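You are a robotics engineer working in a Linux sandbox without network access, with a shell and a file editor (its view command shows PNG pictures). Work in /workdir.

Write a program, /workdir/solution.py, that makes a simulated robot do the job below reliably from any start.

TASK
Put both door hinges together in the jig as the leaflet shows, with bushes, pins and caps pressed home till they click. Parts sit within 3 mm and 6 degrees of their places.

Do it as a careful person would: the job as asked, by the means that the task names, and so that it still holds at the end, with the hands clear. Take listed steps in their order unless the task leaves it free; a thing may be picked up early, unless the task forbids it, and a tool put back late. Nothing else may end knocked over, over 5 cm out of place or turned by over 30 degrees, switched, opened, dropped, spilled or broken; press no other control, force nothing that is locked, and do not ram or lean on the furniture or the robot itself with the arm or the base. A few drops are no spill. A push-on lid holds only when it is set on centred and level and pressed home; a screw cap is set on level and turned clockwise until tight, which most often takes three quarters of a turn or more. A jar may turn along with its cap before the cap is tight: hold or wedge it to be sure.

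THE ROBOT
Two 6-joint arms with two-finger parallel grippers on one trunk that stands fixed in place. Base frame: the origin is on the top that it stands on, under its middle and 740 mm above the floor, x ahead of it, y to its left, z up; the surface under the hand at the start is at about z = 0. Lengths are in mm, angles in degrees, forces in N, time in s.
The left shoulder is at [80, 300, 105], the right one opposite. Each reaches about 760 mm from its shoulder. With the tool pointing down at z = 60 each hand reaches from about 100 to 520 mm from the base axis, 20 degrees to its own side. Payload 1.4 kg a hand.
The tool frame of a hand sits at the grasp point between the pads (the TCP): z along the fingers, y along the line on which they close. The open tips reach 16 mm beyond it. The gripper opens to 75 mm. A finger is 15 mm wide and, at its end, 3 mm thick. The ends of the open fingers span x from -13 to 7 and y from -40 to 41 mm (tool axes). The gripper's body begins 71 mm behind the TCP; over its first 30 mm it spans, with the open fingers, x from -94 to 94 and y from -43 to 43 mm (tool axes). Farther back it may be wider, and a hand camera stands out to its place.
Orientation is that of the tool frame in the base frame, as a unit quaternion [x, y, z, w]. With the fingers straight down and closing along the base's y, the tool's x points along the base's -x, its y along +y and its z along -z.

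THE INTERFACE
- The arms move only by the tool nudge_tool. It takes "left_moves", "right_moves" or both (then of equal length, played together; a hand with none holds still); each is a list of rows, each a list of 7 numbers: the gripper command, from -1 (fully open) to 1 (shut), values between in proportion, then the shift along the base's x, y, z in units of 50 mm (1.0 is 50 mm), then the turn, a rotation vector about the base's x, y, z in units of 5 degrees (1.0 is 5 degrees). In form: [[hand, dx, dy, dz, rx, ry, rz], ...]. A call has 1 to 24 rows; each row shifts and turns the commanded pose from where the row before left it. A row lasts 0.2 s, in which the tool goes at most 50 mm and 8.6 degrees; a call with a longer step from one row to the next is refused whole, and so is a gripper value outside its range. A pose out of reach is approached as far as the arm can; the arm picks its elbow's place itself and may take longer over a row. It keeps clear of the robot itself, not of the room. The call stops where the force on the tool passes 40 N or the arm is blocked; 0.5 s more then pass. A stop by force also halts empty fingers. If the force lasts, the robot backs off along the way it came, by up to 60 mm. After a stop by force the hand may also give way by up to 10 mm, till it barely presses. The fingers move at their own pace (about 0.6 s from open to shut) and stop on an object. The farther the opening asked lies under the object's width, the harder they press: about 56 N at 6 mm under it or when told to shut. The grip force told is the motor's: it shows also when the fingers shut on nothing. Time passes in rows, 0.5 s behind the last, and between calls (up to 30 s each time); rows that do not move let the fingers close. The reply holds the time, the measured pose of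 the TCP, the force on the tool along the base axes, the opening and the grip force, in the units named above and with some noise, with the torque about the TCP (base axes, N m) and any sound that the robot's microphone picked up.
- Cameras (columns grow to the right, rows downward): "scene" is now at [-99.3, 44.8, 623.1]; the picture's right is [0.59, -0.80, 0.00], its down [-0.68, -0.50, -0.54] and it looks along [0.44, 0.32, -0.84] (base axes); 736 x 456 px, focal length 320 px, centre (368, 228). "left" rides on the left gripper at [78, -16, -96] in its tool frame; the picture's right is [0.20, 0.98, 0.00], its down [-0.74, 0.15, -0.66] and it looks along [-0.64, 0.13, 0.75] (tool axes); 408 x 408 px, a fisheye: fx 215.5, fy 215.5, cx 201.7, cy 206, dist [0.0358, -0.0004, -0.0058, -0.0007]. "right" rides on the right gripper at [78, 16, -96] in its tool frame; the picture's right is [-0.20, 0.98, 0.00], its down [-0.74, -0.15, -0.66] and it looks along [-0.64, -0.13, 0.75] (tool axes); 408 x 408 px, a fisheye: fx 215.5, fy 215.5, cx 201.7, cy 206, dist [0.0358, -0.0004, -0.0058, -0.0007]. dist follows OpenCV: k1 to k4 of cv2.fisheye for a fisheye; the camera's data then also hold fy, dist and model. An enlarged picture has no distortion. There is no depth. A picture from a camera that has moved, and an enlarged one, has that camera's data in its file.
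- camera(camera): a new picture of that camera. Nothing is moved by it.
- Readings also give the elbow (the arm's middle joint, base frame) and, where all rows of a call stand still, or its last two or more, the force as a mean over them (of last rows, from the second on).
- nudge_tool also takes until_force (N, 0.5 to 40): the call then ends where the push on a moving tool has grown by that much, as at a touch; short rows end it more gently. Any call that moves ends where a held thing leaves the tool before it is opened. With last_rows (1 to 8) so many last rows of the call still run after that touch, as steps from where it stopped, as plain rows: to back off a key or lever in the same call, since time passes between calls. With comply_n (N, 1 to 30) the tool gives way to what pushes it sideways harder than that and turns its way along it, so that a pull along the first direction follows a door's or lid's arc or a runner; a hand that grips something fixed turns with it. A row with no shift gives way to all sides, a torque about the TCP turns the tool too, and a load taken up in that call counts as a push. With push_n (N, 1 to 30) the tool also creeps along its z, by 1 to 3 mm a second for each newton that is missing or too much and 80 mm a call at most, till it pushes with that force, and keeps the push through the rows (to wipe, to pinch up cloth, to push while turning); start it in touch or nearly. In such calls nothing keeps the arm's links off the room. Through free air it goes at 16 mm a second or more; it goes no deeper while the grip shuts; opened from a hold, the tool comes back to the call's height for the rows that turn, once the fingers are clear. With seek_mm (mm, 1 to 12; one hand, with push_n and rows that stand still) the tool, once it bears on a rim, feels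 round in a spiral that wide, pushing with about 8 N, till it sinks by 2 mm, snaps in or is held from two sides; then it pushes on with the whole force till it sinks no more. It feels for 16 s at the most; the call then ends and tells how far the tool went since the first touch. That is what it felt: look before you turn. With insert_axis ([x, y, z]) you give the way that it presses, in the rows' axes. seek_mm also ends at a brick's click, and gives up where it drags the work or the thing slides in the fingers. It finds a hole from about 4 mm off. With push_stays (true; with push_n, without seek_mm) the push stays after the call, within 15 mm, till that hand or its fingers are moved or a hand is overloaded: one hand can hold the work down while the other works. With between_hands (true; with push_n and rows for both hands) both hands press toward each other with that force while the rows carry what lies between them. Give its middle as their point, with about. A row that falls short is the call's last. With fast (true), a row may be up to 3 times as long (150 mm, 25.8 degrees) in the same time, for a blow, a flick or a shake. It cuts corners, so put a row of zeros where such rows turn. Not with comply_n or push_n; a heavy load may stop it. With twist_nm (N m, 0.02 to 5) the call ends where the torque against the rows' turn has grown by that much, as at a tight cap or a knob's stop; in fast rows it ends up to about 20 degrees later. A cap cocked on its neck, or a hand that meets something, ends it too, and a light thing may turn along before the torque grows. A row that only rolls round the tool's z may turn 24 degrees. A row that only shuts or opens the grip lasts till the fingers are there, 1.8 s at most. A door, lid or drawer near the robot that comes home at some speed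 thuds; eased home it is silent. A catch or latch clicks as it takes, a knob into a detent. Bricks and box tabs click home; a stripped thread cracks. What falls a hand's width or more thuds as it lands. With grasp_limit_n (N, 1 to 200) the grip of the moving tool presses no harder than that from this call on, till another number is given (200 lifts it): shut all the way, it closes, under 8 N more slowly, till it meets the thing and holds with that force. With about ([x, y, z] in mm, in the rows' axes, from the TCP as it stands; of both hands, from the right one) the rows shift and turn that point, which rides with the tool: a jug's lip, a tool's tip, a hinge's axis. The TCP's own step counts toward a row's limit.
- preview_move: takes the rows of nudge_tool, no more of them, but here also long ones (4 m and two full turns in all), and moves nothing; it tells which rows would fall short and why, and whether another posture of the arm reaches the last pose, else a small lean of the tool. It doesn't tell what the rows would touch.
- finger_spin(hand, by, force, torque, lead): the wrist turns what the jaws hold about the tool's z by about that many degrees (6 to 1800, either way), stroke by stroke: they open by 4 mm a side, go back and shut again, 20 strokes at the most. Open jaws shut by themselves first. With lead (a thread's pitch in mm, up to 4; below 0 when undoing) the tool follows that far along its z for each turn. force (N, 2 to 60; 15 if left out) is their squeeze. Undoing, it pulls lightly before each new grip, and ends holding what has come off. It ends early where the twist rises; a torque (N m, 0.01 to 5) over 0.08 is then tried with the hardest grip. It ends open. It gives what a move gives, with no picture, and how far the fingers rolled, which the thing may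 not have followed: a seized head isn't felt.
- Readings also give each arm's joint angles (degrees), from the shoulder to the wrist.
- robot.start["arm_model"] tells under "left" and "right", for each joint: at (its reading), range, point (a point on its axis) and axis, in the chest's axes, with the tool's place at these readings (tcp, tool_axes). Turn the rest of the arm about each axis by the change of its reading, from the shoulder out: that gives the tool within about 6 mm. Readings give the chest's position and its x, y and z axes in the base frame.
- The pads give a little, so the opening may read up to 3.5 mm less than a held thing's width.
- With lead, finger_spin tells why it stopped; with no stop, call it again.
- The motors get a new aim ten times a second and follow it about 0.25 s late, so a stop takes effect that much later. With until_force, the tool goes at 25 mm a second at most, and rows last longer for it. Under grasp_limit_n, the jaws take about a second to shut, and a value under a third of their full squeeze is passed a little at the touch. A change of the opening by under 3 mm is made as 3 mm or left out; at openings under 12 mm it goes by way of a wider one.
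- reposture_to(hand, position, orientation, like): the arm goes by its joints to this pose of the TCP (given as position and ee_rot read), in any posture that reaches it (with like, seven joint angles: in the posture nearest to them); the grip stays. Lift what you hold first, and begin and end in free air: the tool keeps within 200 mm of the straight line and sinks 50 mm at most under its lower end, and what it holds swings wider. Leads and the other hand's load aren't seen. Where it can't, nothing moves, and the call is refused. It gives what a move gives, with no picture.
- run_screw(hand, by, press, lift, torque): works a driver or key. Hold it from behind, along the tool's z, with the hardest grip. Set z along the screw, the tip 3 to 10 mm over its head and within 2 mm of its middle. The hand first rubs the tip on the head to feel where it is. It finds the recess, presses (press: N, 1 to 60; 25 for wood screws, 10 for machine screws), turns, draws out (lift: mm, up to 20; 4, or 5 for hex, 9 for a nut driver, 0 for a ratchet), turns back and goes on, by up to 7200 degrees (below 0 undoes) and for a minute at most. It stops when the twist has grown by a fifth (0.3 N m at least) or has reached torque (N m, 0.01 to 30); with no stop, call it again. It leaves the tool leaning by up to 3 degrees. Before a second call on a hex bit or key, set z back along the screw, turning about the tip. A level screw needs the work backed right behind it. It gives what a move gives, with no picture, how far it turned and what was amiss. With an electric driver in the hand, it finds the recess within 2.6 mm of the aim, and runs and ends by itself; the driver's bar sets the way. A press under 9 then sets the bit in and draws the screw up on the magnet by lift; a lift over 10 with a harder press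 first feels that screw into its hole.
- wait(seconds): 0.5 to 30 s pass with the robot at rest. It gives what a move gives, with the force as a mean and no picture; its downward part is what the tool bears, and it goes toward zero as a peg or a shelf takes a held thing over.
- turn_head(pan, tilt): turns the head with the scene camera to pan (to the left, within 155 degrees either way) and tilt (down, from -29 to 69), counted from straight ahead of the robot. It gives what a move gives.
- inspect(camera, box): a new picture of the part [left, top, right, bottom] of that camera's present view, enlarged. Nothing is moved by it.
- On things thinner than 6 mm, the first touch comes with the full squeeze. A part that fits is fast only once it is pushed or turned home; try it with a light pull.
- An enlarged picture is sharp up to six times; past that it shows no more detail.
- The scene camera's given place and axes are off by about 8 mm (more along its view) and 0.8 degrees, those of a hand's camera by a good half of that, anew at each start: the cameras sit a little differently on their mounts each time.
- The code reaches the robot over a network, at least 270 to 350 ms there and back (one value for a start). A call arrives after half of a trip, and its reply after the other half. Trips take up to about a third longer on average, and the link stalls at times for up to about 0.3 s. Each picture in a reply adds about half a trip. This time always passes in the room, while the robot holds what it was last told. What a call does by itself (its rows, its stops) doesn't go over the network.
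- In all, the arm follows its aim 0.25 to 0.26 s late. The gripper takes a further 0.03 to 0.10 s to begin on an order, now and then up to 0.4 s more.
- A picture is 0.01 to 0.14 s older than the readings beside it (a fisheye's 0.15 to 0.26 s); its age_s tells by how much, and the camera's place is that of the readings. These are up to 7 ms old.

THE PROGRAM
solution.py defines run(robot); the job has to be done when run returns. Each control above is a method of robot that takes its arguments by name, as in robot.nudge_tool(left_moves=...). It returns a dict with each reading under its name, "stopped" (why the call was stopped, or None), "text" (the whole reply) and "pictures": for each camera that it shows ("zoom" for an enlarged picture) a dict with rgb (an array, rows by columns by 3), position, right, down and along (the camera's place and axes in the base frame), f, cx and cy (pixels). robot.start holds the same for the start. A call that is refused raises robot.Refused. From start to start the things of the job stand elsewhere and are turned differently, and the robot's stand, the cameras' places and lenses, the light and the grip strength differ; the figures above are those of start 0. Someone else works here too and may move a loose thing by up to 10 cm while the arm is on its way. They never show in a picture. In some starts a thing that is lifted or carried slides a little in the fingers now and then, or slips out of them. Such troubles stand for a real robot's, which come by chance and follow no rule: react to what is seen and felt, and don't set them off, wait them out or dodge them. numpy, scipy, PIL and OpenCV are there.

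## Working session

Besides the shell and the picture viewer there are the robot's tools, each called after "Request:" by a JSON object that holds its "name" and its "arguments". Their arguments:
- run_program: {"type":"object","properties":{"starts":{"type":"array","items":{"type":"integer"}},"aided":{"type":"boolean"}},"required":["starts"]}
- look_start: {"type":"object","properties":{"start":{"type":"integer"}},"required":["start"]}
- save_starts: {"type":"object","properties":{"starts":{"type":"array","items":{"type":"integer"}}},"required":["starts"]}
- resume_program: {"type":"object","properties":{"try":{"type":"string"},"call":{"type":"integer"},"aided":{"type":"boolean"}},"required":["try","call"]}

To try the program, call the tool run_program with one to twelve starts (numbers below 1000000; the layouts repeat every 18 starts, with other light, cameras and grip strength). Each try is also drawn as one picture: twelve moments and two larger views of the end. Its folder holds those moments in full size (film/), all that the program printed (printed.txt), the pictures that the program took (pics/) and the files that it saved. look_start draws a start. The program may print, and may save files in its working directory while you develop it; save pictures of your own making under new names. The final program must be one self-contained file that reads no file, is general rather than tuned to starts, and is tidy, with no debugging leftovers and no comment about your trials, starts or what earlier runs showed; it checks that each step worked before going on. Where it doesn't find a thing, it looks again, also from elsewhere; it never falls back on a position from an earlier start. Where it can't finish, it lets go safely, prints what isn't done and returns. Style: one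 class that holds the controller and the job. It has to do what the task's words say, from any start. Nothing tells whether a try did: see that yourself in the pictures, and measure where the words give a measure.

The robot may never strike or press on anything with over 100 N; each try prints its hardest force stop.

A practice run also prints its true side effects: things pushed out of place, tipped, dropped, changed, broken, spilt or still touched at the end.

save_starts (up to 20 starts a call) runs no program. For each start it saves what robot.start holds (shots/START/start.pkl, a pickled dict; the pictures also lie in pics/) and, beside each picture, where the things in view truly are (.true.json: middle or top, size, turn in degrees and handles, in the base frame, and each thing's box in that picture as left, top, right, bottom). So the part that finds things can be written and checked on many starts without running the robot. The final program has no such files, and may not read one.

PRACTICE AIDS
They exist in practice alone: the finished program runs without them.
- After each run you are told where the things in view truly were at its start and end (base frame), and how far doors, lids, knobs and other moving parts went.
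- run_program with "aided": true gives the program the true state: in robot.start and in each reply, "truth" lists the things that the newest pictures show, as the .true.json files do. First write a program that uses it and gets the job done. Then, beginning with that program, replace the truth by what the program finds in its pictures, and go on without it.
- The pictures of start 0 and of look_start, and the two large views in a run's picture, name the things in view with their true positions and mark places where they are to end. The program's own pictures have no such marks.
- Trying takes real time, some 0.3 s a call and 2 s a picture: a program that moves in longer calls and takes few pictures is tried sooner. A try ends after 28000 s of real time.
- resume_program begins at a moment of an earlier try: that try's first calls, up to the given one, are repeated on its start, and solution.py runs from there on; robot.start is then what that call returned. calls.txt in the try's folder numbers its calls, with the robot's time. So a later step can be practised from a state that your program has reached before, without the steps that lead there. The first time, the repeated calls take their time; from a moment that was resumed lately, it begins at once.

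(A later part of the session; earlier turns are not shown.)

```bash
cd /workdir; cat src/41_look.py src/42_move.py src/43_plan.py
```

```text
    # --------------------------------------------------------------- looking
    @staticmethod
    def read_pose(picture):
        u, _, v = np.linalg.svd(np.array([picture["right"], picture["down"], picture["along"]], float).T)
        return frame(picture["position"], u @ v)

    def picture(self, camera, points=None):
        """A picture of that camera, enlarged as far as it still takes in the points."""
        lens = self.robot.start["pictures"][camera]
        middle = np.array(lens["rgb"].shape[1::-1]) / 2
        half = middle * (0.8 if camera in SIDE else 1)
        if points is not None:
            P = apply(inv(self.pose(camera + " camera")), points)
            angle = np.arctan2(norm(P[:, :2]), P[:, 2]).clip(0, 1.2)
            radius = angle * (1 + lens["dist"][0] * angle ** 2) if camera in SIDE else np.tan(angle)
            uv = np.clip((lens["cx"], lens["cy"]) + lens["f"] * radius[:, None] * unit(P[:, :2]), middle - half, middle + half)
            small = middle * max((np.ptp(uv, axis=0) / middle).max() / 2, 0.18)
            middle, half = np.clip((uv.min(0) + uv.max(0)) / 2, middle - half + small, middle + half - small), small
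        picture = self.ask("inspect", camera=camera, box=[int(v) for v in np.r_[middle - half, middle + half]])["pictures"]["zoom"]
        if camera not in SIDE:
            self.head = self.read_pose(picture)
        rgb = cv2.GaussianBlur(np.float32(picture["rgb"]) * self.gains[camera], (0, 0), 0.8)
        view = view_of(rgb, float(picture["f"]), np.array([picture["cx"], picture["cy"]]) - 0.5, np.full(rgb.shape[:2], FAR, np.float32))
        if points is not None and view.f > 5.5 * norm(P.mean(0)):
            view = shrunk(view, 5 * norm(P.mean(0)) / view.f)
        view.source, view.camera = camera, camera + " camera"
        self.shade(view)
        return view

    def shade(self, view):
        """Mark where the robot itself shows in the picture."""
        balls = [np.c_[np.linspace(*POLE[:2], 60), np.full(60, POLE[2])]]
        for hand, arm in self.arms.items():
            own = arm_balls(hand, arm.opening)
            own = own[own[:, 0] < (2 if hand == view.source else 7)]
            balls.append(np.c_[place_balls(chain(hand, self.true_joints(hand)), own), own[:, 4]])
        balls = np.vstack(balls)
        P = apply(inv(self.pose(view.camera)), balls[:, :3])
        for k in np.argsort(-P[:, 2]):
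            if P[k, 2] > max(2 * balls[k, 3], 0.4 * norm(P[k])):
                rays = unit(P[k]) + balls[k, 3] / norm(P[k]) * GLOBE
                cv2.fillConvexPoly(view.depth, cv2.convexHull(project(view, 1000 * rays).astype(np.int32)), float(P[k, 2]))

    def screens(self, view, name):
        """The things that may hide this one in the picture, with their poses in the camera's frame."""
        names = self.things() + [view.source] * (view.source in SIDE)
        return [(self.model(n), self.pose(n, view.camera)) for n in names if n != name]

    def observe(self, view, name, gate=60):
        """Find the thing in the picture near where it is expected, and learn from it. Tells whether it was found."""
        prior, J = self.relation(name, view.camera)
        model = self.model(name)
        ray = inv(prior)[:3, 3] - model.middle
        spread = J @ self.cov @ J.T + 0.01 * np.eye(6)
        spread[:3, :3] += np.outer(ray, ray) * (0.002 if name == "jig" else 0.025 if kind_of(name) in ROUND else 0.006) ** 2
        fit = locate(view, model, prior, spread, self.screens(view, name))
        step = twist(inv(prior) @ fit.pose)
        surprise = step @ np.linalg.solve(spread, step)
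        self.trail("observe", view, name, prior, fit, surprise)
        if fit.found < (0.45 if kind_of(name) in LOOKS else 0.5) or fit.count < 15 or surprise > gate:
            return False
        self.learn(J, spread, step, fit.information)
        return True

    def look(self, camera, names, margin=6.0):
        """Take a picture of the first thing and observe all. Tells whether the first was found."""
        view = self.picture(camera, self.bounds(names[0], margin))
        return [self.observe(view, name) for name in names][0]

    # ------------------------------------------------------------- searching
    def from_above(self, view, image, height):
        """The image as a map of the bench at that height."""
        P = apply(inv(self.pose(view.camera)), GRID + height * Z)
        uv = np.where(P[..., 2:] > 30, project(view, P), -9).astype(np.float32)
        return cv2.remap(np.float32(image), uv[..., 0], uv[..., 1], cv2.INTER_LINEAR)

    def spots(self, view, name, near):
        """Places where something of the thing's colour and size lies that nothing known accounts for, the likeliest first."""
        kind, model = kind_of(name), self.model(name)
        known, ground = np.uint8(view.depth < FAR), np.zeros(view.depth.shape, np.uint8)
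        for other, at in self.screens(view, name) + [(FEET, inv(self.pose(view.camera)))]:
            canvas = ground if kind in LOOKS and any(other is top for top in (SHAPES["jig"], SHAPES["board"], FEET)) else known
            for piece in other.solids:
                P = apply(at, np.vstack([piece.points, piece.edges[:, :3]]))
                if (P[:, 2] > 20).sum() > 2:
                    cv2.fillConvexPoly(canvas, cv2.convexHull(project(view, P[P[:, 2] > 20]).astype(np.int32)), 1)
        known, bench = cv2.dilate(known, np.ones((3, 3))), likeness(view.rgb, "bench")
        own = likeness(view.rgb, LOOKS[kind]) if kind in LOOKS else 1 - bench
        layers = np.dstack([own * (1 - known), np.maximum(bench, ground) * (1 - known), 1 - known])
        own, around, shown = np.moveaxis(self.from_above(view, layers, model.middle[2]), -1, 0)
        narrow, wide = (lambda image, share=share: cv2.GaussianBlur(image, (0, 0), share * model.size / CELL) for share in (0.18, 0.5))
        score = (narrow(own) - wide(own)) * ramp(wide(around) / (wide(shown) + 1e-6), 0.25, 0.55)
        peaks = (score > 0.06) & (score == cv2.dilate(score, np.ones((7, 7))))
        places = GRID[peaks] + model.middle[2] * Z
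        doubt = 1 if near is None else 1 + (norm(places[:, :2] - near[:2]) / 250) ** 2
        return places[np.argsort(-score[peaks] / doubt)]

    def top_at(self, spot):
        """How high the surface is on which a thing would lie there."""
        tops = [top for name, top in (("jig", PLATE_TOP), ("board", BOARD_TOP)) if name in self.things()
                and (np.abs(apply(inv(self.pose(name)), spot)[:2]) < self.model(name).high[:2]).all()]
        return max(tops, default=0.0)

    def recognise(self, view, name, model, poses, reach, least):
        """Search the picture for the thing near these poses, and take note of it where it is found."""
        fit = search(view, self.pose(view.camera), model, poses, reach, self.screens(view, name))
        self.trail("observe", view, name, fit.pose, fit, -1)
        if fit.found < least + 0.1 * (fit.count < 0.18 * len(model.P)) or fit.count < 40:
            return False
        ray = inv(fit.pose)[:3, 3] - model.middle
        self.declare(name, view.camera, fit.pose, np.zeros(6))
        self.loosen(name, np.diag([4, 4, 4, 9, 9, 9]) + np.outer(*[np.r_[0.04 * ray, 0, 0, 0]] * 2), fit.pose @ frame(model.middle))
        self.hand_over(name, None)
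        at = self.pose(name)
        rest = max(poses, key=lambda pose: pose[2, :3] @ at[2, :3])
        level = flat(0, 0, 0, yaw_of(at @ inv(rest))) @ rest
        level[:2, 3] += (apply(at, model.middle) - apply(level, model.middle))[:2]
        self.assume(name, None, level, (FAR, FAR, 0.2, 0.1, 0.1, FAR), model.middle)
        return True

    def seek(self, view, name, near, tried):
        """Take a closer look at the places in the picture where the thing may be. Tells whether it was found."""
        kind, model = kind_of(name), self.model(name)
        if kind == "leaflet":
            return self.seek_leaflet(view)
        if kind == "board":
            model = group(model, [(self.model(part), place) for part, place in self.stock().items()])
        fresh = [spot for spot in self.spots(view, name, near) if all(norm(spot - other) > 25 for other in tried.setdefault(kind, []))]
        for spot in fresh[:4]:
            tried[kind].append(spot)
            close = self.picture(view.source, spot + corners(*np.outer((-0.62, 0.62), (1, 1, 0.3)) * (model.size + 20)))
            floor = self.top_at(spot) if kind in PINCHES else 0.0
            nearby = norm(spot - self.pose(view.camera)[:3, 3]) < 1.5 * model.size
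            places = [spot] + [spot + rot(Z * turn) @ X * 0.17 * model.size for turn in range(0, 360 * nearby, 60)]
            poses = [flat(*place[:2], floor, yaw) @ rest for rest in rests(kind)[:None if name in self.nodes and self.nodes[name].upset else 1]
                     for yaw in range(0, 1 if kind in ROUND and abs(rest[2, 2]) > 0.9 else 360, 10) for place in places]
            if self.recognise(close, name, model, poses, 0.3 * model.size, 0.56):
                if kind == "board":
                    self.take_stock(close)
                return True
        return False

    def seek_leaflet(self, view):
        """The leaflet stands behind the jig, with its back to the wall."""
        if "jig" not in self.things():
            return False
        jig = self.pose("jig")
        poses = [jig @ flat(x, 345, 0, yaw) for x in (-100, 0, 100) for yaw in (-12, -6, 0, 6, 12)]
        if not self.recognise(view, "leaflet", SHAPES["leaflet"], poses, 70, 0.5):
            return False
        self.wall = np.r_[-jig[:3, 1], (self.bounds("leaflet") @ jig[:3, 1]).max()]
        return True

    def stock(self):
        """The parts that should be on the board, with their places."""
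        places = {f"{kind} {i}": np.array([x, y, z]) for kind, (x, z) in BOARD.items() for i, y in enumerate((-40, 40))}
        return {name: self.nodes[name].value[:3, 3] if name in self.nodes else place for name, place in places.items()
                if name not in self.nodes or self.nodes[name].parent == "board"}

    def take_stock(self, view):
        """Put the parts that should be on the board at those of their places that are seen to hold one."""
        board, stock = self.pose("board", view.camera), self.stock()
        for kind, (x, z) in BOARD.items():
            places = [frame((x, y, z)) for y in (-40, 40)]
            fits = [refine(view, SHAPES[kind], board @ at, board @ at, (3, 3, 2, 1, 1, 1), [(SHAPES["board"], board)]) for at in places]
            order = np.argsort([-fit.found if fit.count > 10 else -0.5 for fit in fits])
            for name, k in zip((name for name in stock if kind_of(name) == kind), order):
                self.declare(name, "board", places[k], (2, 2, 0.3, 0.5, 0.5, 0.01))

    def head_views(self, pans):
        for pan in pans:
            self.ask("turn_head", pan=float(np.clip(pan, -150, 150)), tilt=64.0)
            self.loosen("scene camera", (0.5, 0.5, 0.5, 0.1, 0.1, 0.1))
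            view = self.picture("scene")
            self.bench = np.maximum(self.bench, self.from_above(view, likeness(view.rgb, "bench"), 0))
            yield view

    def hand_views(self, near, count):
        """Pictures from a hand over one part of the bench after another, the nearest to the place first."""
        places = GRID[::30, ::30][cv2.GaussianBlur(self.bench, (0, 0), 10)[::30, ::30] > 0.15]
        for place in [near] + sorted(places, key=lambda place: norm(place - near))[1:count]:
            tools = self.stances(place, (130,))
            costs = {hand: self.costs(hand, tools[:, None], 75) + 3 * (hand != self.active) for hand in SIDE}
            hand = min(SIDE, key=lambda hand: costs[hand].min())
            if costs[hand].min() < np.inf:
                with suppress(RuntimeError):
                    self.take_turn(hand)
                    self.arms[hand].opening = 75.0
                    self.go(hand, tools[costs[hand].argmin()])
                yield self.picture(hand)

    def overviews(self, near):
        """Pictures in which to search: from the working hand, from the head, and then from the hands moved about."""
        if self.active:
            self.grip(self.active, 75 if self.pose(self.active)[2, 3] > FLOOR + 15 else self.arms[self.active].opening)
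            yield self.picture(self.active)
        pan = self.robot.start["head pan, tilt"][0] if near is None else np.degrees(np.arctan2(near[1], max(near[0], 0) + 150))
        yield from self.head_views(pan + np.array([0, -45, 45]))
        if self.wall is not None:
            yield from self.hand_views(self.middle("jig") if near is None else near, 5)
            for hand in SIDE:
                self.park(hand)
        yield from self.head_views(pan + np.array([-20, 20, -100, 100]))
        if self.wall is not None:
            yield from self.hand_views(self.middle("jig") if near is None else near, 24)

    def find(self, names, near=None):
        """Look for the things from one place after another until all are found."""
        for name in set(names) & set(self.nodes):
            self.nodes[name].lost = True
        for view in self.overviews(near):
            tried = {}
            names = [name for name in names if not self.seek(view, name, near, tried)]
            if not names:
                return
        raise RuntimeError("can't find the " + " and the ".join(names))
    # ---------------------------------------------------------------- moving
    def reading(self, hand):
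        return frame(self.state[hand + "_position"], Rotation.from_quat(self.state[hand + "_ee_rot"]).as_matrix())

    def ask(self, control, **arguments):
        """Work a control. Note the sounds and readings, and what the joints' motion does to their play and their errors."""
        reply = getattr(self.robot, control)(**arguments)
        self.clicks += any(word in str(reply.get("heard")) for word in ("snap", "click"))
        if "left_position" not in reply:
            return reply
        self.state = reply
        for hand, arm in self.arms.items():
            joints = backward(hand, self.reading(hand))
            moved = joints - arm.joints
            arm.joints, arm.lag = joints, np.clip(arm.lag + moved * (np.abs(moved) > 0.1), -PLAY, PLAY)
            slack = self.nodes[hand + " slack"]
            keep = np.exp(-(np.abs(moved).clip(0.1, 1.5) - 0.1) / 4 - (np.abs(moved).max().clip(0.1) - 0.1) / 40)
            slack.value = slack.value * keep
            self.cov[slack.slot] *= keep[:, None]
            self.cov[:, slack.slot] *= keep
            self.loosen(hand + " slack", SLACK * np.sqrt(1 - keep ** 2))
        return reply

    def send(self, hand, aims, check=False):
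        """Play the aims as rows, with check after a preview, and complain if they fall short or the load is gone."""
        arm, rows, poses = self.arms[hand], [], [self.arms[hand].aim]
        for aim in aims:
            last = poses[-1]
            shift, turn = aim[:3, 3] - last[:3, 3], rotvec(aim @ inv(last))
< truncated lines 246-286 >
... PLAY * way, -PLAY, PLAY)
            force = Z * weight + (0 if push is None else np.multiply(push, (k + 1) / len(postures)))
            aims.append(forward(hand, posture - errors + lag + arm.bias + FRICTION * way + yielding(hand, posture, force)))
            last = posture
        self.send(hand, aims, check)
        if push is None:
            miss = (last - errors + lag - arm.joints) * (np.abs(way) > 0.7)
            arm.steady += 1
            if arm.steady < 8:  # after a row fell short, the pose that the robot was left aiming at has to be learnt
                arm.aim = forward(hand, backward(hand, arm.aim) - miss / arm.steady)
            else:
                arm.bias = np.clip(arm.bias + 0.3 * np.clip(miss, -0.6, 0.6), -1, 1)

    def line(self, hand, goal, pace=12.0, push=None):
        """Take the tool straight to the true pose, by pace mm a row."""
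        start = self.pose(hand)
        shift, turn = goal[:3, 3] - start[:3, 3], rotvec(goal @ inv(start))
        count = int(max(norm(shift) / pace, norm(turn) / 3)) + 1
        postures = backward(hand, np.array([frame(start[:3, 3] + shift * t, rot(turn * t) @ start[:3, :3])
                                            for t in np.arange(1, count + 1) / count]))
        if joint_room(hand, postures - self.joint_errors(hand, postures[-1])).min() < -0.5:
            raise RuntimeError(f"the {hand} arm doesn't reach")
        self.follow(hand, postures, push)

    def settle(self, hand, goal, tolerance, pace=5.0):
        """Go to the pose, and again while the readings say that the tool is off it sideways by more than the tolerance."""
        for attempt in range(4):
            self.line(hand, goal, pace)
            miss = self.pose(hand)[:3, 3] - goal[:3, 3]
            self.trail("settle", miss)
            if attempt and norm(miss) > 7:
                self.arms[hand].barred.append((backward(hand, goal), 100, 4))
                raise RuntimeError(f"the {hand} hand met something")
            if norm(miss[:2]) < tolerance and abs(miss[2]) < 1.2:
                return

    def go(self, hand, goal):
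        """Take the tool to the true pose on a clear path, slowing down at the end."""
        postures, last = [], self.true_joints(hand)
        for stop in self.path(hand, backward(hand, goal)):
            a, b = forward(hand, last), forward(hand, stop)
            count = int(max(np.abs(stop - last).max() / 7, norm(a[:3, 3] - b[:3, 3]) / 36, norm(rotvec(b @ inv(a))) / 7)) + 1
            postures += [last + (stop - last) * t for t in np.arange(1, count + 1) / count]
            postures.insert(-1, stop + 0.25 * (last - stop) / count)
            last = stop
        self.follow(hand, postures, check=True)

    def lift(self, hand, by):
        """Raise the tool by that much, or by as much of it as the arm's joints allow."""
        goals = np.array([shifted(self.pose(hand), Z * by * share) for share in (1, 0.75, 0.5, 0.25, 0)])
        room = self.room(hand, backward(hand, goals), self.arms[hand].opening, self.true_joints(OTHER[hand]))[:, 0]
        self.line(hand, goals[np.argmax(room >= min(-2, room[-1] - 2))], 10)

    def grip(self, hand, opening):
        self.arms[hand].opening = float(np.clip(opening, 0, 75))
        self.send(hand, [self.arms[hand].aim])

    def let_go(self, hand, parent):
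        """Note that the hand's load now rests on the parent."""
        name, self.arms[hand].load = self.arms[hand].load, None
        self.hand_over(name, parent)
        return name
    # -------------------------------------------------------------- planning
    def room(self, hand, postures, opening, other=None, skip=None):
        """For each true posture, in mm: the room to the robot itself, the room to the things, and the height of the lowest point.

        other is the posture of the other arm, at rest if left out. With skip, that thing and the load don't count."""
        arm, far = self.arms[hand], OTHER[hand]
        read = postures - self.joint_errors(hand, arm.joints)
        own = np.minimum(own_room(hand, read, opening) - 5, own_room(hand, postures, opening) + 2)
        own -= np.max([less * np.exp(-(norm((postures - barred) * JOINT_WEIGHT) / wide) ** 2) for barred, less, wide in arm.barred] + [0 * own], axis=0)
        own = np.minimum(own, 4 * (joint_room(hand, read) - 1.5))
        frames, balls, far_balls = chain(hand, postures), arm_balls(hand, opening), arm_balls(far, 75)
        P = place_balls(frames, balls)
        between = cdist(P.reshape(-1, 3), place_balls(chain(far, self.arms[far].rest if other is None else other), far_balls))
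        own = np.minimum(own, ((between - far_balls[:, 4]).min(1).reshape(len(P), -1) - balls[:, 4]).min(1) - 20)
        own = np.minimum(own, (P @ self.wall[:3] + self.wall[3] - balls[:, 4]).min(1) - 15)
        big = balls[(balls[:, 0] > 1) & ((balls[:, 0] < 6) | (balls[:, 3] < -50))]
        balls = [finger_tips(opening), big + [0, 0, 0, 0, 5]]
        load = self.riders(hand)
        if load and not skip:
            points = np.vstack([apply(self.pose(name, hand), self.model(name).dots[::3]) for name in load])
            balls.append(np.c_[np.full(len(points), 6), points, np.zeros(len(points))])
            P = place_balls(frames, balls[-1])
            gaps = [rod_distance(P, a, b) - r for a, b, r in MAST] + [foot_gap(P), norm(P - frames[1][:, None, :3, 3]) - 42]
            own = np.minimum(own, np.min(gaps, axis=(0, 2)) - 4)
        balls = np.vstack(balls)
        P, radius, tools = place_balls(frames, balls), balls[:, 4], frames[-1]
        height = (P[..., 2] - radius).min(1)
        things = height.copy()
        for name in set(self.things()) - {skip, *load}:
            model, at = self.model(name), self.pose(name)
            k = np.flatnonzero(gap_to(model, apply(inv(at), tools[:, :3, 3]), 0) < (600 if name == "leaflet" else 150))
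            if len(k):
                gap = (gap_to(model, apply(inv(at), P[k]), 75 if name == "leaflet" else 45) - radius).min(1) - 12 * (name == "leaflet")
                dots = apply(at, model.dots)
                dots = dots[(dots[:, 2] > height[k].min() - 12) & (cdist(dots, tools[k, :3, 3]).min(1) < 100)]
                if len(dots):
                    local = np.float32(dots - tools[k, None, :3, 3]) @ np.float32(tools[k, :3, :3])
                    gap = np.minimum(gap, finger_gap(local, opening).min(1))
                things[k] = np.minimum(things[k], gap)
        return np.c_[own, things, height]

    def path(self, hand, goal):
        """Postures through which the arm gets to the goal posture, above the parts and clear of everything."""
        start, other = self.true_joints(hand), self.true_joints(OTHER[hand])
        opening = max(self.arms[hand].opening, self.state[hand + "_gripper_width"])
        ends = forward(hand, np.array([start, goal]))

        def spare(postures):
            return self.room(hand, postures, opening, other) - (0, 10, FLOOR)

        at_ends = spare(np.array([start, goal])).clip(None, 0) - 1
        if at_ends[1, 0] < -8 or at_ends[1, 1] < -13:
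            raise RuntimeError(f"the {hand} arm has no room there")

        def free(a, b):
            postures = a + (b - a) * np.linspace(0, 1, int(np.abs(b - a).max() / 2.5) + 2)[:, None]
            away = norm(forward(hand, postures)[:, None, :2, 3] - ends[:, :2, 3])[..., None]
            return (spare(postures) > (at_ends + away * (0.1, 0.1, 0.5) - (0, 0, 3)).min(1).clip(None, 0)).all()

        if free(start, goal):
            return [goal]
        low, high = sorted((start[0], goal[0]))
        draws = np.random.default_rng(0).uniform((low - 25, 110, 95, -10, -115), (high + 25, 480, 260, 55, 115), (900, 5))
        vias = backward(hand, np.array([outward(hand, turn, r, z, pitch) for turn, r, z, pitch, _ in draws]))
        vias[:, 5] = draws[:, 4]
        vias = np.vstack([backward(hand, np.array([shifted(T, Z * z) for T in ends for z in (15, 30, 50, 75)])), vias])
        margins = spare(vias)
        good = (margins > 0).all(1)
        nodes, tight = np.vstack([start, goal, vias[good]]), np.r_[0, 0, 15 / (margins[good, 0] + 5)]
        lengths = cdist(nodes * JOINT_WEIGHT, nodes * JOINT_WEIGHT) ** 1.5 * (1 + tight + tight[:, None])
        link = lru_cache(maxsize=None)(lambda i, j: free(nodes[i], nodes[j]))
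        for _ in range(120):
            way, onward = [0], dijkstra(lengths, indices=1, return_predecessors=True)[1]
            while onward[way[-1]] >= 0:
                way.append(onward[way[-1]])
            blocked = [(i, j) for i, j in zip(way, way[1:]) if not link(i, j)]
            if way[-1] == 1 and not blocked:
                stops = [0]
                while stops[-1] != 1:
                    stops.append(next(j for j in way[::-1] if link(stops[-1], j)))
                return nodes[stops[1:]]
            for i, j in blocked:
                lengths[i, j] = lengths[j, i] = np.inf
        self.arms[hand].barred.append((goal, 400, 3))
        raise RuntimeError(f"the {hand} arm finds no path")

    def costs(self, hand, tools, opening, skip=None):
        """What each run of tool poses costs: more near limits and things, and infinite where the arm can't go."""
        postures = backward(hand, tools)
        ease = joint_room(hand, postures).min(1)
        own, things, opening = np.zeros(len(tools)), np.zeros(len(tools)), np.broadcast_to(opening, len(tools))
        for width in set(opening[ease > 0]):
            k = np.flatnonzero((opening == width) & (ease > 0))
            own[k], things[k], _ = self.room(hand, postures[k].reshape(-1, 6), width, skip=skip).reshape(len(k), -1, 3).min(1).T
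        cost = 6 / (things.clip(0.1) + 0.5) + 40 / (own.clip(0) + 4) + 20 / (ease.clip(0) + 3) + np.abs(postures[:, 0, 5]) / 150
        return np.where((own > 0) & (things > 0.7), cost, np.inf)

    def grip_costs(self, hand, name, grips, way, spare):
        """What it costs to hold the part with each grip through the way's poses, with the fingers open by spare."""
        return self.costs(hand, np.array(way) @ grips.pose[:, None], grips.width + spare, name)

    @staticmethod
    def best_carry(grips, costs_from, costs_to):
        """The cheapest hand and grip for a carry. A round part may arrive turned about its axis."""
        best = SimpleNamespace(cost=np.inf, place=None)
        for hand in costs_from:
            arrival = np.full(grips.family.max() + 1, np.inf)
            np.minimum.at(arrival, grips.family, costs_to[hand])
            total = costs_from[hand] + grips.dislike + arrival[grips.family]
            if total.min() < best.cost:
                k = total.argmin()
                best = SimpleNamespace(cost=total[k], hand=hand, grip=grips.pose[k], width=grips.width[k], place=None)
        return best

    def way_up(self, name, pose):
        """The poses of a part as it is lifted off a place or lowered onto it."""
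        return [pose, shifted(pose, Z * max(40, FLOOR + 10 - apply(pose, self.model(name).middle)[2] - 12))]

    def way_in(self, name):
        """The poses of a part on the way to its seat, the last one first."""
        step = STEPS[kind_of(name)]
        if kind_of(name) == "fork" and self.has_entered(name):
            return [self.seat(name)]
        (start, _, _), (y, z, _) = step.stops[0], step.stops[-1]
        return [self.seat(name) @ frame(place) for place in ((0, y, z - step.give), (0, start, z - step.give), (0, start, step.hover))]

    def relay(self, name, grips, costs_from):
        """A free place on the bench where the part can be put down and then be taken on to its seat, and the carry to it."""
        every, rng = grips_of(kind_of(name), True), np.random.default_rng(len(self.cov) + int(self.state["clock"]))
        to_seat = {hand: self.grip_costs(hand, name, every, self.way_in(name), 7) for hand in SIDE}
        free = cv2.erode(np.uint8(self.bench > 0.5), np.ones((21, 21))) > 0
        for other in set(self.things()) - {name}:
            free &= gap_to(self.model(other), apply(inv(self.pose(other)), GRID + 5 * Z), 0) > 65
        spots = GRID[free]
        spots = spots[np.argsort(norm(spots - self.middle("jig")) * rng.uniform(1, 3, len(spots)))]
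        lies = [rest for rest in rests(kind_of(name)) if kind_of(name) != "pin" or rest[2, 2] < 0.9]
        tilt, best = tilt_of(self.pose(name)), SimpleNamespace(cost=np.inf, place=None)
        for k, spot in enumerate(spots[:1500:10]):
            rest = lies[0 if k % 2 or tilt < 20 else rng.integers(len(lies))]
            place = flat(*spot[:2], 0, rng.uniform(0, 360)) @ rest
            way = self.way_up(name, place)
            carry_to = self.best_carry(grips, costs_from, {hand: self.grip_costs(hand, name, grips, way, 10) for hand in costs_from})
            if carry_to.cost < best.cost:
                onward = self.best_carry(every, {hand: self.grip_costs(hand, name, every, way, 14) for hand in SIDE}, to_seat)
                carry_to.cost += 8 + min(onward.cost, 1000 if tilt_of(place) < tilt - 45 else np.inf)
                carry_to.place = place
                best = min(best, carry_to, key=lambda option: option.cost)
            if best.cost < 26 + k:
                break
        return best

    def stances(self, point, heights):
        """Tool poses above a point from which the hand's camera sees it."""
        return np.array([frame(np.r_[point[:2], z], pointing(yaw, pitch)) for z in heights
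                         for pitch in (-15, 0, 15, 30) for yaw in range(0, 360, 20)])

    def choose_rest(self, hand):
        """Find the posture in which the arm is least in the way of the work."""
        arm, far = self.arms[hand], foot(OTHER[hand])
        tools = np.array([outward(hand, turn, r, z, pitch)
                          for r, z, pitch in ((200, 150, 0), (300, 150, 10), (400, 150, 25)) for turn in range(-150, 151, 10)])
        postures = np.vstack([self.true_joints(hand), backward(hand, tools)])
        balls = arm_balls(hand, 40)
        P = place_balls(chain(hand, postures), balls)
        work = [self.middle(name) for name in self.things() if name != "leaflet" and norm(self.middle(name) - far) < 720]
        rods = [rod for p in work for rod in ((p, p + 250 * Z), (p + 250 * Z, far + 250 * Z))]
        cost = sum(np.exp(-(rod_distance(P, a, b) - balls[:, 4]) / 50).sum(1) for a, b in rods)
        cost = cost + norm((postures - postures[0]) * JOINT_WEIGHT) / 100
        cost[1:] += 1000 * (self.room(hand, postures[1:], 75, self.true_joints(OTHER[hand]))[:, :2].min(1) < 20)
        arm.rest, arm.parked = postures[0], True
        for _ in range(4):
            best = cost.argmin()
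            if best == 0:
                return
            with suppress(RuntimeError):
                self.path(hand, postures[best])
                arm.rest, arm.parked = postures[best], False
                return
            cost[1:] += 1000 * (np.abs(postures[1:, 0] - postures[best, 0]) < 35)
```

```bash
cd /workdir; grep -v "see " runs/027_start31/log.txt | cut -c1-200 | tail -40; echo; grep -v "see " runs/027_start29/log.txt | cut -c1-200 | tail -22
```

```text
#11 pick body 0 right 22.27795298222294 25.8 [   4.58    3.52 -104.92]
#26 pick body 0 right 21.88300416746967 25.8 [   4.58    3.52 -104.92]
#32 settle [ 0.97 -0.85 -0.61]
#33 settle [-0.08 -0.25 -0.16]
#34 gripped 25.2 [-0.19 -0.17 -0.08 -0.03 -0.02  0.02]
#40 off seat [  1.92 -10.79  40.77] 2.1073785117368344 in hand [  -9.71    1.     23.16    9.23  -10.67 -104.45]
#41 settle [ 4.56  0.66 -1.81]
#42 settle [ 4.34  0.8  -2.61]
#43 settle [ 3.93 -1.19 -1.9 ]
#44 settle [ 3.83 -0.39 -1.9 ]
#45 off seat [-0.41 -4.8  19.19] 1.2685631993167958 in hand [  -9.66    1.02   22.87    9.14  -10.73 -104.44]
#46 settle [ 3.98 -0.08 -1.55]
#47 settle [ 4.17  0.45 -1.35]
#48 settle [ 3.   -0.09 -0.76]
#49 settle [ 2.67 -0.17 -0.95]
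#50 off seat [-0.06 -3.03 19.79] 0.7202125270152269 in hand [  -9.54    1.07   22.79    9.    -10.75 -104.44]
#51 settle [ 2.4   0.09 -0.58]
#52 settle [ 2.29 -0.21 -0.69]
#53 settle [ 2.29  0.18 -0.68]
#54 settle [ 2.25 -0.06 -0.78]
#55 off seat [-0.01 -2.36 19.91] 0.46637111051892793 in hand [  -9.46    1.09   22.67    8.91  -10.78 -104.43]
#56 feed 1.2 lag -1.7 [ 2.63 -0.49 -1.74] [2.3, -0.8, 1.2]
#57 feed 1.2 lag 2.6 [ 3.45 -0.5   2.59] [2.3, 0.0, 3.9]
#61 rests body 0 False [0. 0. 0.] 6.514392484046333e-17
#61 !! body 0 the body 0 isn't where it was
#79 !! body 0 no way to take the body 0 to its seat
#80 !! body 0 no way to take the body 0 to its seat
#81 !! body 0 no way to take the body 0 to its seat
#82 !! body 0 no way to take the body 0 to its seat
!! GAVE UP !! ('body 0', RuntimeError('no way to take the body 0 to its seat'))
!! done 0

#367 settle [-1.55 -0.56 -1.03]
#368 settle [1.62 0.99 0.01]
#369 settle [-1.64 -0.51  0.33]
#370 off seat [-0.8   1.83 24.63] 0.7487431107029657 in hand [  -0.73    0.24   17.61   -1.01    0.36 -135.11]
#371 settle [0.58 1.07 0.15]
#372 settle [-0.5  -0.63  0.64]
#373 settle [ 0.01 -0.22 -0.17]
#374 off seat [-1.    0.1  23.81] 0.38707264691600063 in hand [  -0.69    0.24   17.56   -1.13    0.44 -135.11]
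#375 settle [ 0.09  0.24 -0.15]
#376 off seat [ 0.48 -0.08 23.96] 0.13569411423142058 in hand [  -0.69    0.24   17.54   -1.07    0.45 -135.11]
#377 feed 1.2 lag -2.1 [-0.43  0.39 -2.05] [-1.1, 0.5, 0.5]
#378 feed 1.2 lag -2.1 [ 0.24  0.02 -2.11] [0.4, 0.8, 1.3]
#382 rests roller 1 True [-0.13 -0.2   0.01] 0.32488247394671943
#382 DONE roller 1 515.9
#382 pick cap 0 left 7.925944620972345 16 [  0.   0. -60.]
#385 !! cap 0 the cap 0 isn't where it was
#391 !! cap 0 no way to take the cap 0 to its seat
#392 !! cap 0 no way to take the cap 0 to its seat
#393 !! cap 0 no way to take the cap 0 to its seat
#394 !! cap 0 no way to take the cap 0 to its seat
!! GAVE UP !! ('cap 0', RuntimeError('no way to take the cap 0 to its seat'))
!! done 10
```

```bash
cd /workdir; cat dev/show.py dev/calls.py dev/replay.py; sed -n 22,66p src/42_move.py; grep -n "^#6[0-9]\|^#7\|#6[0-9] see\|#7[0-9] see" runs/027_start31/log.txt | cut -c1-170
```

```text
"""show.py run first last [cols scale] : overlays of the observations between two calls"""
from lib import *
run=sys.argv[1]; a,b=int(sys.argv[2]),int(sys.argv[3]); cols=int(sys.argv[4]) if len(sys.argv)>4 else 4; sc=float(sys.argv[5]) if len(sys.argv)>5 else 1
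d,log,notes=rlog(run); idx=[i for i,(n,k,r) in enumerate(log) if n in('inspect','camera') and 'refused' not in r]
fs=[f for f in sorted(glob.glob(d+'/pics/*.png'),key=lambda f:int(f.split('/')[-1].split('_')[0])) if not f.split('/')[-1].startswith('000')]; ims=[]
for i,f in zip(idx,fs):
    if not a<=i<=b: continue
    N=[n for n in notes if n[0]==i and n[1]=='observe']; v=load(f)
    items={n[2]:(finger_shape(round(2*n[7])/2) if n[2] in SIDE else SHAPES[kind_of(n[2])],n[4]) for n in N}
    if N and N[0][8][0]!='s' and N[0][8].split()[0] not in items: items['f']=(finger_shape(round(2*N[0][7])/2),N[0][6][N[0][8].split()[0]])
    im=overlay(v,list(items.values()) if 'raw' not in sys.argv else [],sc,.6); cv2.putText(im,'%d '%i+' '.join('%s %.2f'%(n[2],n[5]) for n in N),(3,12),0,.4,(255,0,255)); ims.append(im)
sheet(ims,'view/a.png',cols); print(len(ims))
from lib import *
np.set_printoptions(precision=1,suppress=True,linewidth=200)
d,log,notes=rlog(sys.argv[1]); aim={h:tool_of(log[0][2],h) for h in SIDE}
for i,(n,k,r) in enumerate(log[:int(sys.argv[3])+1]):
    if n!='nudge_tool' or 'refused' in r:
        if i>=int(sys.argv[2]) and n!='inspect': print(i,n,(r.get('refused') or r['text'])[:200].replace('\n',' '))
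        continue
    h='left' if 'left_moves' in k else 'right'
    for row in k[h+'_moves']: aim[h]=frame(aim[h][:3,3]+50*np.array(row[1:4]),rot(5*np.array(row[4:]))@aim[h][:3,:3])
    T=tool_of(r,h); short=[v for x,v in r.items() if 'reach' in x]
    if i>=int(sys.argv[2]): print(i,h[0],len(k[h+'_moves']),'aim',aim[h][:3,3],'got',T[:3,3],'q',backward(h,T).round(),'dq',backward(h,aim[h])-backward(h,T),'F',r[h+'_ft_force'],'w',r[h+'_gripper_width'],r['stopped'] or '',short and short[0][:70] or '',r.get('heard') or '')
    if short: aim[h]=T
    if r['stopped']: aim={h:tool_of(r,h) for h in SIDE}
"""state(run, call): the controller as it was when that call had returned and the next was about to be made (or at the end), with today's code."""
from lib import *
import io,contextlib,os
for _f in ['']: exec(compile('\n'.join(open(f).read() for f in sorted(glob.glob('/workdir/src/4*.py'))),'job','exec'))
class Stop(BaseException): pass
class Fake:
    class Refused(Exception): pass
    def __init__(s,run,upto):
        s.d,s.rec,_=rlog(run); s.upto=upto; s.log=[0]
        s.fs=[f for f in sorted(glob.glob(s.d+'/pics/*.png'),key=lambda f:int(f.split('/')[-1].split('_')[0])) if not f.split('/')[-1].startswith('000')]
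        s.start=dict(s.rec[0][2]); s.start['pictures']={c:{**p,'rgb':cv2.imread(s.d+'/pics/000_%s.png'%c)[:,:,::-1]} for c,p in s.start['pictures'].items()}
    def note(s,*a): pass
    def __getattr__(s,name):
        def call(**k):
            i=len(s.log)
            if i>s.upto or i>=len(s.rec): raise Stop()
            n,kk,r=s.rec[i]; assert n==name,(i,n,name); s.log.append(0)
            if 'refused' in r: raise s.Refused(r['refused'])
            if n=='inspect': r={**r,'pictures':{'zoom':{**r['pictures']['zoom'],'rgb':cv2.imread(s.fs.pop(0))[:,:,::-1]}}}
            return r
        return call
def state(run,upto):
    cache='/tmp/state_%s_%d.pkl'%(run,upto); r=Fake(run,upto)
    if not os.path.exists(cache):
        ns={'__name__':'old'}; exec(compile(open(r.d+'/solution.py').read(),'old','exec'),ns); d=ns['Dev'](r)
        with contextlib.redirect_stdout(io.StringIO()):
            try: d.work()
            except (Stop,ns['Abort'],RuntimeError): pass
        pickle.dump({k:v for k,v in vars(d).items() if k!='robot'},open(cache,'wb'))
    c=HingeAssembly(r); fresh={h:vars(a) for h,a in c.arms.items()}; vars(c).update(pickle.load(open(cache,'rb')))
    for h,a in c.arms.items():
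        for k,v in fresh[h].items(): vars(a).setdefault(k,v)
    return c
        return reply

    def send(self, hand, aims, check=False):
        """Play the aims as rows, with check after a preview, and complain if they fall short or the load is gone."""
        arm, rows, poses = self.arms[hand], [], [self.arms[hand].aim]
        for aim in aims:
            last = poses[-1]
            shift, turn = aim[:3, 3] - last[:3, 3], rotvec(aim @ inv(last))
            count = int(max(norm(shift) / 49, norm(turn) / 8.4)) + 1
            rows += [[float(v) for v in np.r_[1 - arm.opening / 37.5, shift / 50 / count, turn / 5 / count]]] * count
            poses += [frame(last[:3, 3] + shift * t, rot(turn * t) @ last[:3, :3]) for t in np.arange(1, count + 1) / count]
        for first in range(0, len(rows), 24):
            moves, ends = {hand + "_moves": rows[first:first + 24]}, poses[first + 1:first + 25]
            if check and self.falls_short(hand, self.ask("preview_move", **moves), ends):
                raise RuntimeError(f"the {hand} arm would meet the robot")
            reply = self.ask("nudge_tool", **moves)
            arm.aim, short = ends[-1], self.falls_short(hand, reply, ends)
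            if short:
                arm.aim, arm.steady = min(poses[first + short - 1:first + 25], key=lambda aim: norm((aim - self.reading(hand))[:3, 3])), 0
            if reply["stopped"]:
                for each in SIDE:
                    self.arms[each].aim = self.reading(each)
            if arm.load and reply[hand + "_gripper_width"] < arm.width - 4:
                name = self.let_go(hand, None)
                self.nodes[name].lost = self.nodes[name].upset = True
                raise RuntimeError(f"the {name} slipped out")
            if reply["stopped"] or short:
                raise RuntimeError(f"the {hand} arm was stopped: {reply['stopped'] or 'out of reach'}")

    def falls_short(self, hand, reply, aims):
        """The number of the first row that falls short by the reply, or 0. Postures like that one get less room from now on."""
        told = re.search(r"\(row (\d+):[^()]*short by", reply["text"])
        if told:
            arm, joints = self.arms[hand], backward(hand, aims[min(int(told[1]), len(aims)) - 1])
            posture = joints + self.joint_errors(hand, joints)
            known = sum(norm((posture - barred) * JOINT_WEIGHT) < 12 for barred, _, _ in arm.barred)
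            arm.barred.append((posture, max(own_room(hand, joints, arm.opening), 0) + 4 + 4 * known, 14))
        return min(int(told[1]), len(aims)) if told else 0

    def follow(self, hand, postures, push=None, check=False):
        """Go through the true joint postures, aiming ahead of each by what friction, play and the load take away.

        With push, a force, the tool may touch something and is to exert that force at the end."""
        arm, last, aims = self.arms[hand], self.true_joints(hand), []
        errors, lag = self.joint_errors(hand, postures[-1]), arm.lag
51:   #61 see jig       found 0.70 n 335 surprise  9.5 [-0.3   0.04 -0.62 -0.17  0.2  -0.35]
52:   #61 see body 0    found 0.40 n 227 surprise  1.7 [ 0.13  0.73  0.56 -0.19  0.04  0.09]
53:   #61 see body 0    found 0.35 n 216 surprise  3.0 [-0.46  4.66  3.35  5.97  2.14  2.75]
54:#61 rests body 0 False [0. 0. 0.] 6.514392484046333e-17
55:#61 !! body 0 the body 0 isn't where it was
56:   #65 see body 0    found 0.42 n  42 surprise -1.0 [ 361.51 -187.33   36.38]
57:   #66 see body 0    found 0.65 n  52 surprise -1.0 [ 355.31 -650.73   16.7 ]
58:   #67 see body 0    found 0.40 n 116 surprise -1.0 [  38.63 -391.52   55.15]
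59:   #70 see body 0    found 0.46 n  67 surprise -1.0 [ 328.68 -445.29  -35.15]
60:   #71 see body 0    found 0.49 n 198 surprise -1.0 [ 388.94 -572.02   10.03]
61:   #72 see body 0    found 0.35 n  96 surprise -1.0 [ 458.34 -542.74   22.92]
62:   #73 see body 0    found 0.32 n 147 surprise -1.0 [ 237.43 -823.94  -12.  ]
63:   #76 see body 0    found 0.36 n  63 surprise -1.0 [ 465.18 -130.29   19.53]
64:   #77 see body 0    found 0.60 n  93 surprise -1.0 [ 246.32 -410.8    15.63]
65:   #78 see body 0    found 0.52 n  78 surprise -1.0 [ 332.29 -414.24   -1.1 ]
66:   #79 see body 0    found 0.71 n  81 surprise -1.0 [ 402.06 -732.88   20.43]
67:#79 !! body 0 no way to take the body 0 to its seat
```

View /workdir/runs/027_start31/film.png

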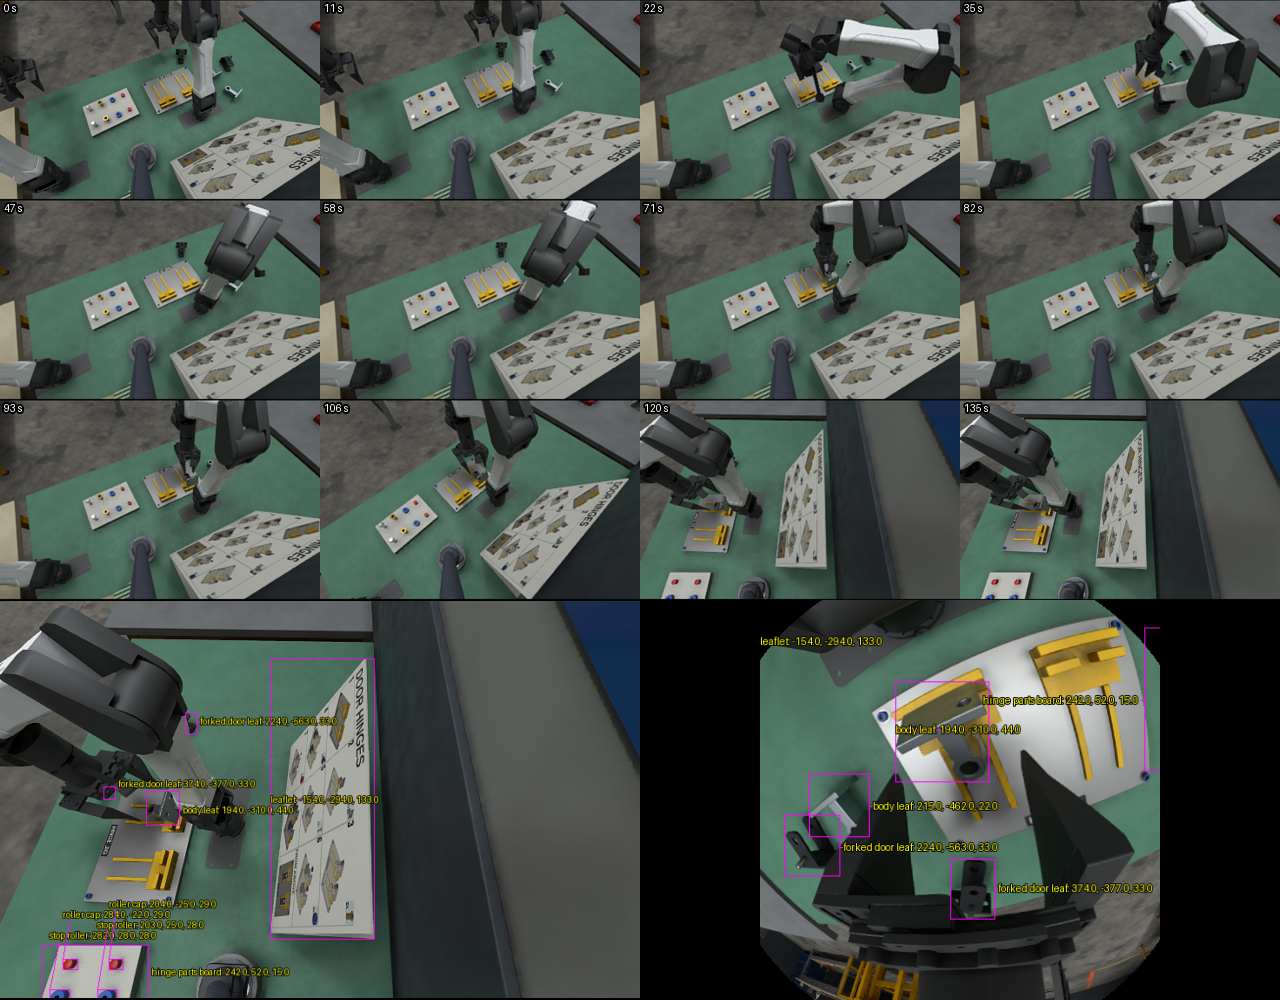

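```bash
cd /workdir/dev; python3 calls.py 027_start31 36 60 | cut -c1-230; python3 show.py 027_start31 40 61 3 1
```

```text
36 r 6 aim [  94.7 -479.2  111.3] got [  95.9 -475.7  102.3] q [-61. -19.  36.  72.  -4. -67.] dq [-0.2 -0.7 -1.5  0.9 -0.7 -0.2] F [-0.5, 0.8, -3.8] w 24.8   
38 preview_move every row is in reach
39 r 24 aim [ 205.3 -308.    84.1] got [ 214.  -308.6   81.2] q [-5. -6. 33. 73. -1.  9.] dq [ 0.  -0.1  0.2  2.   0.1 -0.5] F [-0.4, -1.3, -3.1] w 24.8   
41 r 5 aim [ 201.9 -310.4   61.5] got [ 209.1 -309.5   59.3] q [-4. -6. 38. 68. -2. 10.] dq [-0.3  0.6 -0.2  1.9 -0.2 -0.1] F [0.1, -1.6, -2.7] w 24.8   
42 r 1 aim [ 203.6 -309.9   65.9] got [ 208.6 -309.7   58.7] q [-5. -5. 38. 68. -2. 10.] dq [-0.5  0.  -1.1  2.7  0.4 -0.8] F [-2.4, 0.8, -4.1] w 24.8   
43 r 2 aim [ 202.5 -313.2   68. ] got [ 208.2 -312.2   59.6] q [-5. -6. 38. 68. -2.  9.] dq [-0.  -0.8 -0.9  2.8 -0.4 -0.3] F [-0.6, 0.0, -4.1] w 24.8   
44 r 1 aim [ 202.  -310.4   67.4] got [ 208.  -310.5   59.5] q [-5. -6. 38. 68. -2. 10.] dq [ 0.2 -0.2 -1.1  3.  -0.3 -0. ] F [0.4, -0.9, -4.5] w 24.8   
46 r 1 aim [ 199.7 -310.9   65. ] got [ 207.7 -310.2   59.4] q [-4. -6. 38. 68. -2. 10.] dq [ 0.   0.3 -0.7  2.9 -0.3 -0.5] F [-0.3, -0.6, -3.3] w 24.8   
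47 r 1 aim [ 200.1 -311.    65.1] got [ 207.8 -310.1   59.4] q [-5. -6. 38. 68. -2. 10.] dq [-0.6  0.2 -0.7  2.8  0.  -0.2] F [-1.0, -0.1, -2.5] w 24.8   
48 r 1 aim [ 197.7 -312.4   64.5] got [ 206.6 -311.    60. ] q [-5. -6. 38. 68. -2. 10.] dq [-0.5  0.  -0.2  2.5 -0.1 -0.5] F [-0.6, 0.2, -4.7] w 24.8   
49 r 1 aim [ 197.6 -310.7   63.9] got [ 206.3 -310.6   59.8] q [-5. -6. 38. 68. -2. 10.] dq [-0.4  0.2 -0.2  2.5  0.   0.1] F [0.6, 0.9, -3.2] w 24.8   
51 r 1 aim [ 197.  -311.    64.5] got [ 206. -310.   60.] q [-4. -6. 38. 69. -2. 10.] dq [-0.  -0.4 -0.   2.3 -0.4 -0.6] F [2.2, -1.2, -3.1] w 24.8   
52 r 1 aim [ 197.2 -311.8   64. ] got [ 205.9 -310.3   59.9] q [-4. -6. 38. 68. -2. 10.] dq [-0.4  0.1 -0.2  2.3 -0.2 -0.8] F [0.7, -0.1, -2.6] w 24.8   
53 r 1 aim [ 198.2 -310.    64.3] got [ 205.9 -310.    59.9] q [-5. -6. 38. 68. -2. 10.] dq [-0.4  0.1 -0.3  2.4  0.3 -0.6] F [2.3, 0.3, -3.4] w 24.8   
54 r 1 aim [ 198.5 -312.7   64.3] got [ 205.8 -310.9   59.8] q [-5. -6. 38. 69. -2. 10.] dq [-0.4  0.1 -0.4  2.3 -0.4 -0.4] F [0.8, -0.4, -2.5] w 24.8   
56 r 4 aim [ 200.  -310.9   52.1] got [ 207.  -311.    51.7] q [-5. -5. 39. 66. -2. 10.] dq [-0.   0.5  0.2  1.3 -0.1 -0.2] F [2.3, -0.8, 1.2] w 24.8   
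57 r 6 aim [ 200.2 -310.1   38.7] got [ 207.9 -311.4   42.6] q [-5. -4. 41. 64. -2. 10.] dq [ 0.2  0.8  1.1  0.2  0.1 -0.1] F [2.3, 0.0, 3.9] w 25.2   
58 r 1 aim [ 205.6 -311.8   46.7] got [ 208.1 -311.8   43. ] q [-5. -4. 40. 64. -2. 10.] dq [-0.1 -0.4 -0.4  1.2  0.1 -0.3] F [-1.0, 0.8, -2.1] w 24.8   
59 r 1 aim [ 205.6 -311.8   46.7] got [ 207.4 -311.6   43.4] q [-5. -4. 40. 64. -2. 10.] dq [-0.2 -0.3 -0.4  1.1  0.2 -0.4] F [1.0, 0.1, -1.5] w 32.9   
60 r 3 aim [ 205.8 -312.3   72.8] got [ 203.6 -311.3   68.3] q [-5. -6. 36. 71. -2. 10.] dq [-0.2 -0.5 -0.9  0.6 -0.1 -0.3] F [-1.0, -0.1, -1.9] w 32.9   
5
```

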